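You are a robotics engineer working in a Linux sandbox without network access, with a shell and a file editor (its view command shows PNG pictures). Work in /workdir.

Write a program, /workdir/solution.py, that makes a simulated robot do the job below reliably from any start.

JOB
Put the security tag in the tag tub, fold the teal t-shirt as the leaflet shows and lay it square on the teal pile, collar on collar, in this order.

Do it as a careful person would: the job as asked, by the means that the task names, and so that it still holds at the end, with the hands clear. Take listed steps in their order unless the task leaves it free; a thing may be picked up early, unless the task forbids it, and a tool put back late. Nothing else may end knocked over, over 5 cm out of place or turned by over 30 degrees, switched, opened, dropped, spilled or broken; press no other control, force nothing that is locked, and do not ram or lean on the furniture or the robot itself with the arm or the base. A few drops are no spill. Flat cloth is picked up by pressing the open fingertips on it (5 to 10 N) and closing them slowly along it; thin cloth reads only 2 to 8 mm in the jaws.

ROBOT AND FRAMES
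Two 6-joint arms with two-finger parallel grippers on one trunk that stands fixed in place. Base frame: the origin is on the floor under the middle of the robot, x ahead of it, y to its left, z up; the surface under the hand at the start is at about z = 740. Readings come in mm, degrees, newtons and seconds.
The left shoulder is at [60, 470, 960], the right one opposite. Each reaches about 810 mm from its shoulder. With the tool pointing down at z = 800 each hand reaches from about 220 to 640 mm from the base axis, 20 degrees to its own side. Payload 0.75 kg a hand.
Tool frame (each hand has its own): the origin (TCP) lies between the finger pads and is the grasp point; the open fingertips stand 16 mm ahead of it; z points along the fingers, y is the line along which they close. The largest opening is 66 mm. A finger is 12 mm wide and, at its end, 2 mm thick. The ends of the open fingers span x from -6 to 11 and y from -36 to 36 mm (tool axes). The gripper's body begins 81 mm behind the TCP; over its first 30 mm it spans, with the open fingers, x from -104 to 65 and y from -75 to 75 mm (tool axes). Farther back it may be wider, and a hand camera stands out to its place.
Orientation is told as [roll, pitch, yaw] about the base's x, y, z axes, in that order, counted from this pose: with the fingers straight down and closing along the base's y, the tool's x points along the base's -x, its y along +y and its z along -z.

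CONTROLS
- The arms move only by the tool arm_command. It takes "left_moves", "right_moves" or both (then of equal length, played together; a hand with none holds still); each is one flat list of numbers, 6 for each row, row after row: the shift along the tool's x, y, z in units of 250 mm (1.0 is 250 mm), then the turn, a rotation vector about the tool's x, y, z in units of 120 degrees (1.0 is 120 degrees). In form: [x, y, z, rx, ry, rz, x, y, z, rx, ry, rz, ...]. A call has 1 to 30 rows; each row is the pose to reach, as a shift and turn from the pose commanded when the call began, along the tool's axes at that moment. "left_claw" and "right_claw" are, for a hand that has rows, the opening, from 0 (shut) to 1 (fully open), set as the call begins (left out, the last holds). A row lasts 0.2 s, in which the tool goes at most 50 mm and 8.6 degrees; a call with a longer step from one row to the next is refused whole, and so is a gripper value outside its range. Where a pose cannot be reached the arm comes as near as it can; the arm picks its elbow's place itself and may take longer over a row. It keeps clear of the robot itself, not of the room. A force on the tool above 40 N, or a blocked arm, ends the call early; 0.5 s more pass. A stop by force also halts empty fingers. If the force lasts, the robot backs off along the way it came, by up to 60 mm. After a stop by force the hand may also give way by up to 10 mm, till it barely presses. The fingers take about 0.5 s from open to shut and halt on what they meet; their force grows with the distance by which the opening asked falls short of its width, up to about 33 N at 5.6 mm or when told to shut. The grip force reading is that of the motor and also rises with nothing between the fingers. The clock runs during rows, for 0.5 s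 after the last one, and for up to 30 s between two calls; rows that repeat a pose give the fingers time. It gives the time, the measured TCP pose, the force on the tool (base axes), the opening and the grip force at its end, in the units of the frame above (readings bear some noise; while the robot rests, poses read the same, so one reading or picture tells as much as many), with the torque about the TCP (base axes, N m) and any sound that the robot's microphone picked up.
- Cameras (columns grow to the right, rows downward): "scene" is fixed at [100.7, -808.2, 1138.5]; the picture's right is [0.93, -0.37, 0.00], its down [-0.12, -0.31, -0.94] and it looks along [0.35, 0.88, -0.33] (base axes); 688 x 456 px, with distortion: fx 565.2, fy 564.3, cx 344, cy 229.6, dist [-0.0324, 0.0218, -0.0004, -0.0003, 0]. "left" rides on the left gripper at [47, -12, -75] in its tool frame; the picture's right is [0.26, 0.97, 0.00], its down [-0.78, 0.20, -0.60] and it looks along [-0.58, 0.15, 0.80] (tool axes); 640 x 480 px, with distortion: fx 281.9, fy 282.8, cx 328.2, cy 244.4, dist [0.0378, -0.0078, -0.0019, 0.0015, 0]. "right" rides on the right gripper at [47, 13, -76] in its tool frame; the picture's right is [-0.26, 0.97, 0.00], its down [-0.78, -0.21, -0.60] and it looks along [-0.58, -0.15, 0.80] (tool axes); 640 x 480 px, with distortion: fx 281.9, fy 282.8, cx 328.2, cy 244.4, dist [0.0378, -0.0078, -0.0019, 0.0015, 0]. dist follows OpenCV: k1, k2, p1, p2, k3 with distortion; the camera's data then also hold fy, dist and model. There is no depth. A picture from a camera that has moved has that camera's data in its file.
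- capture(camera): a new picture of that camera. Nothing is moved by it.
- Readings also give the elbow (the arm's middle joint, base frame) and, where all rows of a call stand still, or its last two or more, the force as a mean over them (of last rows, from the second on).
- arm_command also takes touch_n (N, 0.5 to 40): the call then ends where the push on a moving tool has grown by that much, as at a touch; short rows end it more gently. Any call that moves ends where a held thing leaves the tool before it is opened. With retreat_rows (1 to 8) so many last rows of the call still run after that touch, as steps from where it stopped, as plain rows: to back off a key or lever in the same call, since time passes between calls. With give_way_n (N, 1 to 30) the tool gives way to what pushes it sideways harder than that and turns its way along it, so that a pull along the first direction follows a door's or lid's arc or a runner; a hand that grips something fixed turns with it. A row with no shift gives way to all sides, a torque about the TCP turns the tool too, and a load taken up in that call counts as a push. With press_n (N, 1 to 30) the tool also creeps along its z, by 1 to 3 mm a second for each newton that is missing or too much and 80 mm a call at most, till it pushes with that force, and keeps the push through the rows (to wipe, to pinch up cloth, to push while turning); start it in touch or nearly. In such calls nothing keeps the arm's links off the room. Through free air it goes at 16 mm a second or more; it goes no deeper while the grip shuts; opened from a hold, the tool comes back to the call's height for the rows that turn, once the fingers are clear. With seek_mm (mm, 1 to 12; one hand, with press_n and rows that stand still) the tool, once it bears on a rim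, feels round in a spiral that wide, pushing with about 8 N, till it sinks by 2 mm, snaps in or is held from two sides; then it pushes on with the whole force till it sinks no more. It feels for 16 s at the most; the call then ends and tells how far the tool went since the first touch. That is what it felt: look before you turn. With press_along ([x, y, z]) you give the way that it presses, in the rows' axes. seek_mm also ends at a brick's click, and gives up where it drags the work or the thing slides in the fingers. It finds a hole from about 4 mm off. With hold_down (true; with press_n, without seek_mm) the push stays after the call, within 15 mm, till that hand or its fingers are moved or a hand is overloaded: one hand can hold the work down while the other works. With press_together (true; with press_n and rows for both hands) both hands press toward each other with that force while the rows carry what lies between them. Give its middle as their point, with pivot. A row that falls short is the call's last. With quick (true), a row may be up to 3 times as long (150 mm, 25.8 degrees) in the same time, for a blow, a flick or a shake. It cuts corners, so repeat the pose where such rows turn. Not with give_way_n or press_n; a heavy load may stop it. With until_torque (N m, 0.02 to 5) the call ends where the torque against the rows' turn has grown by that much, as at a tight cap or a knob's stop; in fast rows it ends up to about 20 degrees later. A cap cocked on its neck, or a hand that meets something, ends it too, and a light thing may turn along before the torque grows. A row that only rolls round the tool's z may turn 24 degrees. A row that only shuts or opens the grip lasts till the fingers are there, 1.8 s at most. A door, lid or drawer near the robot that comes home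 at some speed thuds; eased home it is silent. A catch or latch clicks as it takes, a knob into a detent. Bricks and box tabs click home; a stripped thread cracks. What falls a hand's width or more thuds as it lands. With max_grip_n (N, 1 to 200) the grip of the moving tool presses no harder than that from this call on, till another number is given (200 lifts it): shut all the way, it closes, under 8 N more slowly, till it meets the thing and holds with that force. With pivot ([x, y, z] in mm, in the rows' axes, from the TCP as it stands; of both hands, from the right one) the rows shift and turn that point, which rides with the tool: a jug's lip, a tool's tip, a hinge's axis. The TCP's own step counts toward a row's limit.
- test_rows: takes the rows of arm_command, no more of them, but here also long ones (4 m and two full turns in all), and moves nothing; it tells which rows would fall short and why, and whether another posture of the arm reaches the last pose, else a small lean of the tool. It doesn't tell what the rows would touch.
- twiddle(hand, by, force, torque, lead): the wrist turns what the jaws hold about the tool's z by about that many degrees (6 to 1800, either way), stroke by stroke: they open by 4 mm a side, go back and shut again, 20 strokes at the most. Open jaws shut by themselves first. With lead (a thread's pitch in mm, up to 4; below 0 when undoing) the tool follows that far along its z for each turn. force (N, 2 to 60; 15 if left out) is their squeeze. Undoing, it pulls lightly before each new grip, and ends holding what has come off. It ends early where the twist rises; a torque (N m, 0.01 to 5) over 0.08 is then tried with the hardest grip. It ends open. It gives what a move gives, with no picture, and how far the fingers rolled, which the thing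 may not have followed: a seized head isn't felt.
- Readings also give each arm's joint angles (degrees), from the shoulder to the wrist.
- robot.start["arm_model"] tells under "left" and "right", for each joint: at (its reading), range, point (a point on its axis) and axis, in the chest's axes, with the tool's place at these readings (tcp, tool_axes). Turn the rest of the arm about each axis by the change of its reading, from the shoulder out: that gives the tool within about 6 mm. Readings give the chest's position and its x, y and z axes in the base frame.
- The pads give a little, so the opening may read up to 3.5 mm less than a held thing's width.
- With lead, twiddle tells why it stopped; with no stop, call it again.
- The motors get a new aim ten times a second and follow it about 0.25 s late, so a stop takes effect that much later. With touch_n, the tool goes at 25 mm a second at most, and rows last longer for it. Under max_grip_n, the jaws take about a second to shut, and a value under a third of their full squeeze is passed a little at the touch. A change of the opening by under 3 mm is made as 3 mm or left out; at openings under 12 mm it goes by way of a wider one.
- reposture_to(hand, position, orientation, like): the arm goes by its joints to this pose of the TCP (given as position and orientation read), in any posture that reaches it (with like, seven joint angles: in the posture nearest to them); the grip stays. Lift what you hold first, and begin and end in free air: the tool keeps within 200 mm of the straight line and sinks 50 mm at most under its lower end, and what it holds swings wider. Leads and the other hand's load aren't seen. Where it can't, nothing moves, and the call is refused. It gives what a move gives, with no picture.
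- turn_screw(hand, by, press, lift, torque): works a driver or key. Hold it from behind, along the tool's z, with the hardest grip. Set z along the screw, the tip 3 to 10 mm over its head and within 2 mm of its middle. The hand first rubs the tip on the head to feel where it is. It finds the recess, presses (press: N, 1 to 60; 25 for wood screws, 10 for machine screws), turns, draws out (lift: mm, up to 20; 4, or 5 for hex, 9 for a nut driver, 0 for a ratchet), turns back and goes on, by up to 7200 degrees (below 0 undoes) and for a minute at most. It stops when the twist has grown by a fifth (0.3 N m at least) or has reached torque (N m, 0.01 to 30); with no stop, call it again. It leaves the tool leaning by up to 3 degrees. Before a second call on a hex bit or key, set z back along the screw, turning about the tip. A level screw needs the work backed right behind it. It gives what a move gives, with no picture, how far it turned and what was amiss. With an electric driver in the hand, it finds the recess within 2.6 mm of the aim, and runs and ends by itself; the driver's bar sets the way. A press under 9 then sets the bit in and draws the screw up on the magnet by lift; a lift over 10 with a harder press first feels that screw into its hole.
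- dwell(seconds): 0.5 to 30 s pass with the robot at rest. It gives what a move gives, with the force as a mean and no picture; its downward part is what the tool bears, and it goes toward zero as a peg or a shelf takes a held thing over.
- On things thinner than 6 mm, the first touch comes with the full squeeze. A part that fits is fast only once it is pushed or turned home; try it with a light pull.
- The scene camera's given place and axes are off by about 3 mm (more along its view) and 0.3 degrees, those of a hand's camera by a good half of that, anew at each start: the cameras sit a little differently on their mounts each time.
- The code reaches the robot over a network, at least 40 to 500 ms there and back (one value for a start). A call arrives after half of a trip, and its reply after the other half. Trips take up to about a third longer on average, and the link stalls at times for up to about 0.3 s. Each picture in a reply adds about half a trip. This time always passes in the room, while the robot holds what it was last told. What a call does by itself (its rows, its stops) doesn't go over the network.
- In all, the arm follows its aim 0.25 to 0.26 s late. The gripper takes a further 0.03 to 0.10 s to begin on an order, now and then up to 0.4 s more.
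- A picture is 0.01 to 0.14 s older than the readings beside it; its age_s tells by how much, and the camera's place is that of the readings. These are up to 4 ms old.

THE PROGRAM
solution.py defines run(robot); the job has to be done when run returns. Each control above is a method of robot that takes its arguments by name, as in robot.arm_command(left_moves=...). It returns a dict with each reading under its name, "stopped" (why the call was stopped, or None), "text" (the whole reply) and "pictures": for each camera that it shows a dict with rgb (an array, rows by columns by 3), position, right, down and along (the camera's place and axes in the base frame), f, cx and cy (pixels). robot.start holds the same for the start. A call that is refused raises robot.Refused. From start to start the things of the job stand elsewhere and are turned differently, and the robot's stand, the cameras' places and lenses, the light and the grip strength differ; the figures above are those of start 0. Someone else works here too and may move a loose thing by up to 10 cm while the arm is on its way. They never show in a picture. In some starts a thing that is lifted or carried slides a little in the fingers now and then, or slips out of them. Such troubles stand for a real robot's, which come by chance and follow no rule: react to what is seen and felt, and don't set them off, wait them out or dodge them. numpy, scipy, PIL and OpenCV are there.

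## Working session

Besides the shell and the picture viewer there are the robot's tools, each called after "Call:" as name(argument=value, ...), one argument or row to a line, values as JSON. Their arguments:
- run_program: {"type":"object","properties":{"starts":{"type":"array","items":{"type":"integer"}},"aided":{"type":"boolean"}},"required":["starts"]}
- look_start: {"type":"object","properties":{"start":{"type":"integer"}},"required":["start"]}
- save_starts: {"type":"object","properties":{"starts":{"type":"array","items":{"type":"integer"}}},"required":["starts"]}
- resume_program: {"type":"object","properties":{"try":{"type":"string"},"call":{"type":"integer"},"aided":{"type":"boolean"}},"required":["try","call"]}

Start 0 reads:
time: 0.0
left_position: [353.0, 267.8, 1021.3]
left_orientation: [0.7, 1.0, -0.1]
left_ft_force: [-1.2, -0.1, 0.4]
left_wrist_torque: [-0.04, 0.05, -0.01]
left_grip_width: 66.0
left_finger_force: 0.0
left_joint angles: [34.6, 0.6, 0.0, 96.7, 0.0, 83.9, 34.4]
left_elbow: [111.8, 434.0, 1259.2]
right_position: [339.1, -95.1, 1020.4]
right_orientation: [-1.1, 0.8, 0.4]
right_ft_force: [-0.6, 0.9, 0.3]
right_wrist_torque: [0.05, 0.0, 0.0]
right_grip_width: 66.0
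right_finger_force: 0.1
right_joint angles: [53.3, 23.1, 0.0, 65.5, 0.0, 92.8, 52.9]
right_elbow: [163.0, -332.1, 1212.9]
chest position: [-0.0, -0.0, 960.0]
chest axes: [[1.0, 0.0, 0.0], [0.0, 1.0, 0.0], [0.0, 0.0, 1.0]]
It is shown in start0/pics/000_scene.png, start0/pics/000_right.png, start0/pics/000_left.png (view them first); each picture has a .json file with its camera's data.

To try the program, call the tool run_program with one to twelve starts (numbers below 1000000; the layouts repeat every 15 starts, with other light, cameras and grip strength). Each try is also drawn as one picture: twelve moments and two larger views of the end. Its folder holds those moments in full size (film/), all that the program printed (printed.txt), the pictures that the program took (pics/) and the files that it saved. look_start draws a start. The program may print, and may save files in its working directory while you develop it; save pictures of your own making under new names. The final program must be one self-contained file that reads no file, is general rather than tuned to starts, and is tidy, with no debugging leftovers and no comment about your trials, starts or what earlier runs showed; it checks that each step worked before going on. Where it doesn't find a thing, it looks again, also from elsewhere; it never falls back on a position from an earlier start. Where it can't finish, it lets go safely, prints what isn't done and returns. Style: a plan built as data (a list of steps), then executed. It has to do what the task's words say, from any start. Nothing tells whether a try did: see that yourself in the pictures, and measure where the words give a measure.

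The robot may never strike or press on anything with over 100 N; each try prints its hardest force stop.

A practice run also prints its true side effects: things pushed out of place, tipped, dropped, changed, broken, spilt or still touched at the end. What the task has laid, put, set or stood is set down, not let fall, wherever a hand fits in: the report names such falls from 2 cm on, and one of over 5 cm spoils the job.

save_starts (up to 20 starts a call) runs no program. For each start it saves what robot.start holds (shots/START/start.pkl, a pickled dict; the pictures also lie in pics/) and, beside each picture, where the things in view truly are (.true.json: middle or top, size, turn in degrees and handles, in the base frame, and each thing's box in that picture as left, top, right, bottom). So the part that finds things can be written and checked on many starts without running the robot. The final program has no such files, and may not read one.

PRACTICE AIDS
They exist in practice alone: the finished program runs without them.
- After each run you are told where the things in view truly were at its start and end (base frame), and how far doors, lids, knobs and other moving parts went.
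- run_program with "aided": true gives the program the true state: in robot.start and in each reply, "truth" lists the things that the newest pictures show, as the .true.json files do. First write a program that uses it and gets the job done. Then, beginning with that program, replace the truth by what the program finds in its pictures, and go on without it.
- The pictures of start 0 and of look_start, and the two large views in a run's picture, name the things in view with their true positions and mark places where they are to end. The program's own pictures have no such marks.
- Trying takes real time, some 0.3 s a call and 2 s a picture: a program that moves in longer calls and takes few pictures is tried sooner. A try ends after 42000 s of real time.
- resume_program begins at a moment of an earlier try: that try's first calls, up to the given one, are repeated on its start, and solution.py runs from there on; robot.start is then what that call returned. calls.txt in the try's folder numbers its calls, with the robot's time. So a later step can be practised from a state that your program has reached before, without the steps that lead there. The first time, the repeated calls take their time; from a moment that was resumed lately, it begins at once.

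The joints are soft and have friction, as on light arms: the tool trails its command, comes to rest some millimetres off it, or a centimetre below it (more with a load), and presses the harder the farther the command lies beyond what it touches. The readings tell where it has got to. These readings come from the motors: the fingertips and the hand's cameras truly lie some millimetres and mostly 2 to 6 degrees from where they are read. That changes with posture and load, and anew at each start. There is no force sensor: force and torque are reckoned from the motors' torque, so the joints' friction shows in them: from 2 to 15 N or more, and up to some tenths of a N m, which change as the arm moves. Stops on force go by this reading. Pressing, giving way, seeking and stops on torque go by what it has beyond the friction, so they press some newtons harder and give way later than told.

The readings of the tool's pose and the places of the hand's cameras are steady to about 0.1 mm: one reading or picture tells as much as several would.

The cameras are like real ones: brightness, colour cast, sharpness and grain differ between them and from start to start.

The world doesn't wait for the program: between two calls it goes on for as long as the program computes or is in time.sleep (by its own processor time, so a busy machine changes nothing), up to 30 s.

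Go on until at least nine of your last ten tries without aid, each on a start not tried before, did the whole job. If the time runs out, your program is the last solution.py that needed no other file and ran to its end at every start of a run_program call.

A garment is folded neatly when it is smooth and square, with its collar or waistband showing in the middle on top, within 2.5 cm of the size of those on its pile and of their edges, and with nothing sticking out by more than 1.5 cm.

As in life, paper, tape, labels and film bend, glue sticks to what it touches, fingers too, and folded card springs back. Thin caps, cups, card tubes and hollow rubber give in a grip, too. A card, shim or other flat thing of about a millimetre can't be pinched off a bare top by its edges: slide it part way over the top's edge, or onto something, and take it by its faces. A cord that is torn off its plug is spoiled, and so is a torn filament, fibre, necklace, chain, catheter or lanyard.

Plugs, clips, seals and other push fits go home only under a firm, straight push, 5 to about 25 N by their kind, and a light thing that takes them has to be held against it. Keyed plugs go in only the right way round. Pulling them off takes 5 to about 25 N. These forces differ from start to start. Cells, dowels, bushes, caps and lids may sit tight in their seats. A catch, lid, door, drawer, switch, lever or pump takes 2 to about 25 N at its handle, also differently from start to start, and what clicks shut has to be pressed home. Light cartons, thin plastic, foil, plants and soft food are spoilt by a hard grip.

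```bash
cd /workdir; ls -laR . | head -50; cat start0/pics/*.json; nproc; free -g; python3 -c "import cv2, scipy, numpy; print(cv2.__version__, scipy.__version__, numpy.__version__)"
```

```text
.:
total 16
drwxr-xr-x  4 agent agent 4096 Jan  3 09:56 .
drwxr-xr-x 22 root  root  4096 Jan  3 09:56 ..
drwxr-xr-x  2 agent agent 4096 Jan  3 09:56 pics
drwxr-xr-x  3 agent agent 4096 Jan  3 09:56 start0

./pics:
total 8
drwxr-xr-x 2 agent agent 4096 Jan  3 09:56 .
drwxr-xr-x 4 agent agent 4096 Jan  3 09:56 ..

./start0:
total 12
drwxr-xr-x 3 agent agent 4096 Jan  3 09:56 .
drwxr-xr-x 4 agent agent 4096 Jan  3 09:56 ..
drwxr-xr-x 2 agent agent 4096 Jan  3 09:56 pics

./start0/pics:
total 1136
drwxr-xr-x 2 agent agent   4096 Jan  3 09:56 .
drwxr-xr-x 3 agent agent   4096 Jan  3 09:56 ..
-rw-r--r-- 1 agent agent    274 Jan  1  1970 000_left.json
-rw-r--r-- 1 agent agent 380897 Jan  1  1970 000_left.png
-rw-r--r-- 1 agent agent    277 Jan  1  1970 000_right.json
-rw-r--r-- 1 agent agent 348367 Jan  1  1970 000_right.png
-rw-r--r-- 1 agent agent    274 Jan  1  1970 000_scene.json
-rw-r--r-- 1 agent agent 408903 Jan  1  1970 000_scene.png
{"position": [307.7, 254.7, 1097.2], "right": [-0.253, 0.9673, 0.0175], "down": [0.7867, 0.1951, 0.5857], "along": [0.5632, 0.1619, -0.8103], "f": 281.9, "cx": 328.2, "cy": 244.4, "fy": 282.8, "dist": [0.0378, -0.0078, -0.0019, 0.0015, 0], "model": "radial", "age_s": 0.018}{"position": [292.4, -80.6, 1097.5], "right": [0.2495, 0.9681, -0.0219], "down": [0.7862, -0.1893, 0.5884], "along": [0.5655, -0.1639, -0.8084], "f": 281.9, "cx": 328.2, "cy": 244.4, "fy": 282.8, "dist": [0.0378, -0.0078, -0.0019, 0.0015, 0], "model": "radial", "age_s": 0.048}{"position": [100.7, -808.2, 1138.5], "right": [0.9278, -0.373, 0.0], "down": [-0.1235, -0.307, -0.9437],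 "along": [0.352, 0.8755, -0.3309], "f": 565.2, "cx": 344.0, "cy": 229.6, "fy": 564.3, "dist": [-0.0324, 0.0218, -0.0004, -0.0003, 0], "model": "radial", "age_s": 0.045}2
               total        used        free      shared  buff/cache   available
Mem:               3           0           3           0           0           3
Swap:              0           0           0
4.12.0 1.16.1 2.3.5
```

View /workdir/start0/pics/000_scene.png

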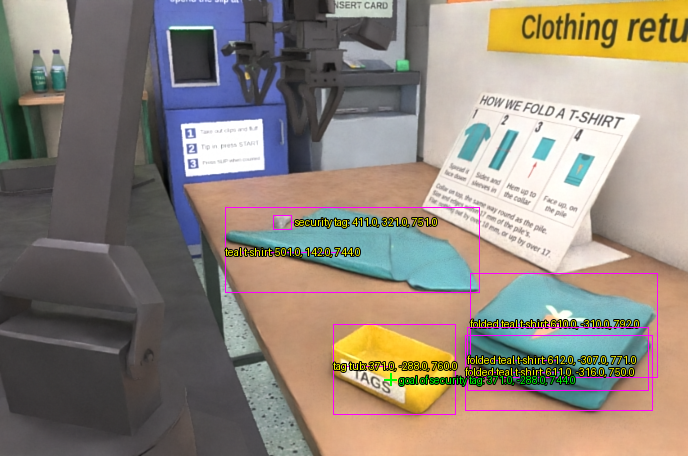

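View /workdir/start0/pics/000_right.png

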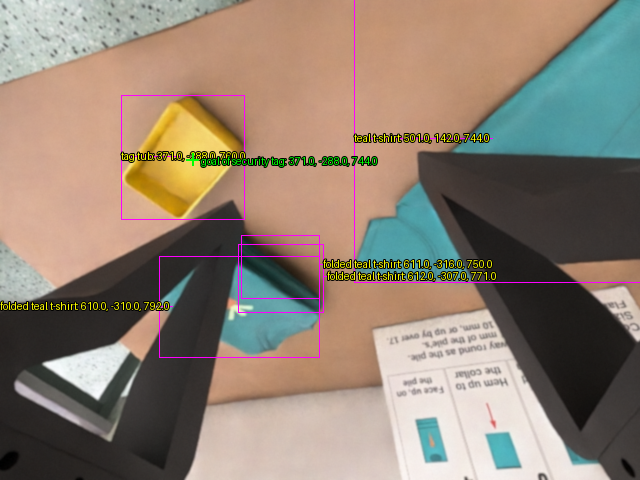

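View /workdir/start0/pics/000_left.png

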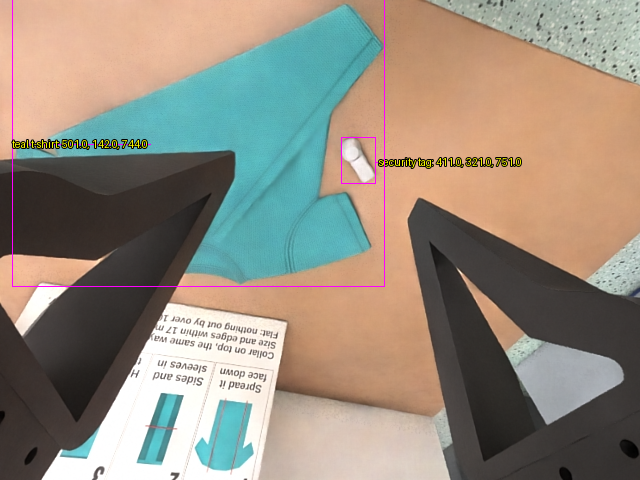

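Call:
save_starts(
  starts=[0,1,2,3,4,5,6,7,8,9,10,11,12,13,14],
)

```text
shots/0: start.pkl, pics/000_scene.true.json, pics/000_right.true.json, pics/000_left.true.json
shots/1: start.pkl, pics/000_scene.true.json, pics/000_right.true.json, pics/000_left.true.json
shots/2: start.pkl, pics/000_scene.true.json, pics/000_right.true.json, pics/000_left.true.json
shots/3: start.pkl, pics/000_scene.true.json, pics/000_right.true.json, pics/000_left.true.json
shots/4: start.pkl, pics/000_scene.true.json, pics/000_right.true.json, pics/000_left.true.json
shots/5: start.pkl, pics/000_scene.true.json, pics/000_right.true.json, pics/000_left.true.json
shots/6: start.pkl, pics/000_scene.true.json, pics/000_right.true.json, pics/000_left.true.json
shots/7: start.pkl, pics/000_scene.true.json, pics/000_right.true.json, pics/000_left.true.json
shots/8: start.pkl, pics/000_scene.true.json, pics/000_right.true.json, pics/000_left.true.json
shots/9: start.pkl, pics/000_scene.true.json, pics/000_right.true.json, pics/000_left.true.json
shots/10: start.pkl, pics/000_scene.true.json, pics/000_right.true.json, pics/000_left.true.json
shots/11: start.pkl, pics/000_scene.true.json, pics/000_right.true.json, pics/000_left.true.json
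shots/12: start.pkl, pics/000_scene.true.json, pics/000_right.true.json, pics/000_left.true.json
shots/13: start.pkl, pics/000_scene.true.json, pics/000_right.true.json, pics/000_left.true.json
shots/14: start.pkl, pics/000_scene.true.json, pics/000_right.true.json, pics/000_left.true.json
```

```bash
cd /workdir; ls -R shots/0; for c in scene left right; do cat shots/0/pics/000_$c.true.json; echo; done; python3 -c "
import pickle, numpy as np
s=pickle.load(open('shots/0/start.pkl','rb'))
for k,v in s.items():
    if k=='pictures':
        for c,p in v.items(): print(c,{a:(b if a!='rgb' else b.shape) for a,b in p.items()})
    else: print(k,repr(v))
"
```

```text
shots/0:
pics
start.pkl

shots/0/pics:
000_left.json
000_left.png
000_left.true.json
000_right.json
000_right.png
000_right.true.json
000_scene.json
000_scene.png
000_scene.true.json
{"time_s": 0.0, "things": [{"name": "security tag", "centre": [411.0, 321.0, 751.0], "size": [60.0, 25.0, 23.0], "yaw": -129.0, "tilt": 0, "foot_top_z": [740.0, 763.0], "box": [273, 215, 291, 229]}, {"name": "tag tub", "top": [371.0, -288.0, 744.0], "size": [124.0, 74.0], "yaw": -61.0}, {"name": "teal t-shirt", "centre": [501.0, 142.0, 744.0], "corners": [[690.0, 96.0, 742.0], [532.0, 388.0, 742.0], [276.0, 265.0, 751.0], [609.0, -124.0, 743.0]], "top_z": 758.0, "own_corners": [[294.0, 305.0, 745.0], [593.0, 162.0, 747.0], [618.0, -115.0, 743.0], [543.0, 382.0, 741.0]], "lies_open": 0.75, "neck": [666.0, 147.0, 742.0], "box": [225, 207, 479, 292]}, {"name": "tag tub", "centre": [371.0, -288.0, 760.0], "size": [130.0, 80.0, 40.0], "yaw": -61.0, "tilt": 0, "foot_top_z": [740.0, 780.0], "box": [333, 324, 455, 414]}, {"name": "folded teal t-shirt", "centre": [610.0, -310.0, 792.0], "size": [189.0, 229.0, 21.0], "yaw": -62.0, "tilt": 0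, "foot_top_z": [782.0, 802.0], "box": [470, 273, 657, 377]}, {"name": "folded teal t-shirt", "centre": [612.0, -307.0, 771.0], "size": [189.0, 229.0, 21.0], "yaw": -61.0, "tilt": 0, "foot_top_z": [758.0, 783.0], "box": [467, 327, 648, 390]}, {"name": "folded teal t-shirt", "centre": [611.0, -316.0, 750.0], "size": [189.0, 229.0, 21.0], "yaw": -64.0, "tilt": 0, "foot_top_z": [738.0, 762.0], "box": [465, 335, 652, 410]}]}
{"time_s": 0.0, "things": [{"name": "security tag", "centre": [411.0, 321.0, 751.0], "size": [60.0, 25.0, 23.0], "yaw": -129.0, "tilt": 0, "foot_top_z": [740.0, 763.0], "box": [341, 137, 375, 183]}, {"name": "tag tub", "top": [371.0, -288.0, 744.0], "size": [124.0, 74.0], "yaw": -61.0}, {"name": "teal t-shirt", "centre": [501.0, 142.0, 744.0], "corners": [[690.0, 96.0, 742.0], [532.0, 388.0, 742.0], [276.0, 265.0, 751.0], [609.0, -124.0, 743.0]], "top_z": 758.0, "own_corners": [[294.0, 305.0, 745.0], [593.0, 162.0, 747.0], [618.0, -115.0, 743.0], [543.0, 382.0, 741.0]], "lies_open": 0.75, "neck": [666.0, 147.0, 742.0], "box": [12, -1, 384, 286]}, {"name": "tag tub", "centre": [371.0, -288.0, 760.0], "size": [130.0, 80.0, 40.0], "yaw": -61.0, "tilt": 0, "foot_top_z": [740.0, 780.0]}, {"name": "folded teal t-shirt", "centre": [610.0, -310.0, 792.0], "size": [189.0, 229.0, 21.0], "yaw": -62.0, "tilt": 0, "foot_top_z": [782.0, 802.0]}, {"name": "folded teal t-shirt", "centre": [612.0, -307.0, 771.0], "size": [189.0, 229.0, 21.0], "yaw": -61.0, "tilt": 0, "foot_top_z": [758.0, 783.0]}, {"name": "folded teal t-shirt", "centre": [611.0, -316.0, 750.0], "size": [189.0, 229.0, 21.0], "yaw": -64.0, "tilt": 0, "foot_top_z": [738.0, 762.0]}]}
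{"time_s": 0.0, "things": [{"name": "security tag", "centre": [411.0, 321.0, 751.0], "size": [60.0, 25.0, 23.0], "yaw": -129.0, "tilt": 0, "foot_top_z": [740.0, 763.0]}, {"name": "tag tub", "top": [371.0, -288.0, 744.0], "size": [124.0, 74.0], "yaw": -61.0}, {"name": "teal t-shirt", "centre": [501.0, 142.0, 744.0], "corners": [[690.0, 96.0, 742.0], [532.0, 388.0, 742.0], [276.0, 265.0, 751.0], [609.0, -124.0, 743.0]], "top_z": 758.0, "own_corners": [[294.0, 305.0, 745.0], [593.0, 162.0, 747.0], [618.0, -115.0, 743.0], [543.0, 382.0, 741.0]], "lies_open": 0.75, "neck": [666.0, 147.0, 742.0], "box": [354, -10, 666, 282]}, {"name": "tag tub", "centre": [371.0, -288.0, 760.0], "size": [130.0, 80.0, 40.0], "yaw": -61.0, "tilt": 0, "foot_top_z": [740.0, 780.0], "box": [121, 95, 244, 219]}, {"name": "folded teal t-shirt", "centre": [610.0, -310.0, 792.0], "size": [189.0, 229.0, 21.0], "yaw": -62.0, "tilt": 0, "foot_top_z": [782.0, 802.0], "box": [159, 256, 319, 357]}, {"name": "folded teal t-shirt", "centre": [612.0, -307.0, 771.0], "size": [189.0, 229.0, 21.0], "yaw": -61.0, "tilt": 0, "foot_top_z": [758.0, 783.0], "box": [238, 244, 323, 312]}, {"name": "folded teal t-shirt", "centre": [611.0, -316.0, 750.0], "size": [189.0, 229.0, 21.0], "yaw": -64.0, "tilt": 0, "foot_top_z": [738.0, 762.0], "box": [241, 235, 319, 298]}]}
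stopped None
text 'time: 0.0\nleft_position: [353.0, 267.8, 1021.3]\nleft_orientation: [0.7, 1.0, -0.1]\nleft_ft_force: [-1.2, -0.1, 0.4]\nleft_wrist_torque: [-0.04, 0.05, -0.01]\nleft_grip_width: 66.0\nleft_finger_force: 0.0\nleft_joint angles: [34.6, 0.6, 0.0, 96.7, 0.0, 83.9, 34.4]\nleft_elbow: [111.8, 434.0, 1259.2]\nright_position: [339.1, -95.1, 1020.4]\nright_orientation: [-1.1, 0.8, 0.4]\nright_ft_force: [-0.6, 0.9, 0.3]\nright_wrist_torque: [0.05, 0.0, 0.0]\nright_grip_width: 66.0\nright_finger_force: 0.1\nright_joint angles: [53.3, 23.1, 0.0, 65.5, 0.0, 92.8, 52.9]\nright_elbow: [163.0, -332.1, 1212.9]\nchest position: [-0.0, -0.0, 960.0]\nchest axes: [[1.0, 0.0, 0.0], [0.0, 1.0, 0.0], [0.0, 0.0, 1.0]]'
time 0.0
left_position [353.0, 267.8, 1021.3]
left_orientation [0.7, 1.0, -0.1]
left_ft_force [-1.2, -0.1, 0.4]
left_wrist_torque [-0.04, 0.05, -0.01]
left_grip_width 66.0
left_finger_force 0.0
left_joint angles [34.6, 0.6, 0.0, 96.7, 0.0, 83.9, 34.4]
left_elbow [111.8, 434.0, 1259.2]
right_position [339.1, -95.1, 1020.4]
right_orientation [-1.1, 0.8, 0.4]
right_ft_force [-0.6, 0.9, 0.3]
right_wrist_torque [0.05, 0.0, 0.0]
right_grip_width 66.0
right_finger_force 0.1
right_joint angles [53.3, 23.1, 0.0, 65.5, 0.0, 92.8, 52.9]
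right_elbow [163.0, -332.1, 1212.9]
chest position [-0.0, -0.0, 960.0]
chest axes [[1.0, 0.0, 0.0], [0.0, 1.0, 0.0], [0.0, 0.0, 1.0]]
scene {'position': array([ 100.7, -808.2, 1138.5]), 'right': array([ 0.9278, -0.373 ,  0.    ]), 'down': array([-0.1235, -0.307 , -0.9437]), 'along': array([ 0.352 ,  0.8755, -0.3309]), 'f': 565.2, 'cx': 344.0, 'cy': 229.6, 'fy': 564.3, 'dist': array([-0.0324,  0.0218, -0.0004, -0.0003,  0.    ]), 'model': 'radial', 'age_s': 0.045, 'rgb': (456, 688, 3)}
right {'position': array([ 292.4,  -80.6, 1097.5]), 'right': array([ 0.2495,  0.9681, -0.0219]), 'down': array([ 0.7862, -0.1893,  0.5884]), 'along': array([ 0.5655, -0.1639, -0.8084]), 'f': 281.9, 'cx': 328.2, 'cy': 244.4, 'fy': 282.8, 'dist': array([ 0.0378, -0.0078, -0.0019,  0.0015,  0.    ]), 'model': 'radial', 'age_s': 0.048, 'rgb': (480, 640, 3)}
left {'position': array([ 307.7,  254.7, 1097.2]), 'right': array([-0.253 ,  0.9673,  0.0175]), 'down': array([0.7867, 0.1951, 0.5857]), 'along': array([ 0.5632,  0.1619, -0.8103]), 'f': 281.9, 'cx': 328.2, 'cy': 244.4, 'fy': 282.8, 'dist': array([ 0.0378, -0.0078, -0.0019,  0.0015,  0.    ]), 'model': 'radial', 'age_s': 0.018, 'rgb': (480, 640, 3)}
arm_model {'left': {'at': [34.62, 0.58, 0.0, 96.73, -0.02, 83.91, 34.43], 'range': [[-175.0, 175.0], [-104.0, 70.0], [0.0, 0.0], [2.0, 178.0], [-175.0, 175.0], [-105.0, 126.0], [-175.0, 175.0]], 'point': [[60.0, 470.0, -48.0], [60.0, 470.0, 0.0], [60.0, 470.0, 0.0], [111.5, 434.4, 299.4], [274.8, 321.7, 273.9], [356.4, 265.4, 261.2], [354.6, 266.7, 156.4]], 'axis': [[0.0, 0.0, -1.0], [0.5681, 0.8229, 0.0], [0.0, 0.0, 0.0], [0.5681, 0.8229, 0.0], [-0.8162, 0.5635, 0.1274], [0.5682, 0.8229, 0.0004], [0.0175, -0.0125, 0.9998]], 'slides': [False, False, False, False, False, False, False], 'tcp': [353.0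, 267.9, 61.5], 'tool_axes': [[-0.9999, 0.0025, 0.0167], [0.0027, 0.9999, 0.0125], [-0.0167, 0.0125, -0.9998]]}, 'right': {'at': [53.33, 23.05, 0.0, 65.54, 0.03, 92.81, 52.91], 'range': [[-175.0, 175.0], [-104.0, 70.0], [0.0, 0.0], [2.0, 178.0], [-175.0, 175.0], [-105.0, 126.0], [-175.0, 175.0]], 'point': [[60.0, -470.0, -48.1], [60.0, -470.0, 0.0], [60.0, -470.0, 0.0], [162.9, -331.8, 252.7], [282.3, -171.5, 257.6], [342.0, -91.3, 260.1], [340.4, -93.3, 155.4]], 'axis': [[0.0, 0.0, 1.0], [-0.8021, 0.5972, 0.0], [0.0, 0.0, 0.0], [-0.8021, 0.5972, 0.0], [0.5971, 0.8018, 0.0245], [-0.8021, 0.5972, 0.0004], [-0.015, -0.0194, -0.9997]], 'slides': [False, False, False, False, False, False, False], 'tcp': [339.1, -95.2, 60.4], 'tool_axes': [[-0.9999, -0.0063, 0.0143], [-0.0066, 0.9998, -0.0193], [-0.0142, -0.0194, -0.9997]]}}
```

```bash
cd /workdir; mkdir -p dev; cat > dev/mont.py <<'E'
import pickle, numpy as np, cv2, sys
for g in range(5):
    rows=[]
    for i in range(3*g,3*g+3):
        s=pickle.load(open(f'shots/{i}/start.pkl','rb'))
        ims=[]
        for c in ['scene','left','right']:
            im=s['pictures'][c]['rgb'][:,:,::-1].copy()
            if c!='scene': im=im[::-1,::-1].copy()
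            im=cv2.resize(im,(int(im.shape[1]*480/im.shape[0]),480))
            cv2.putText(im,f'{i} {c}',(5,20),0,0.7,(0,0,255),2)
            ims.append(im)
        rows.append(np.hstack(ims))
    cv2.imwrite(f'dev/m{g}.png',np.vstack(rows))
E
python3 dev/mont.py
```

```text
(no output)
```

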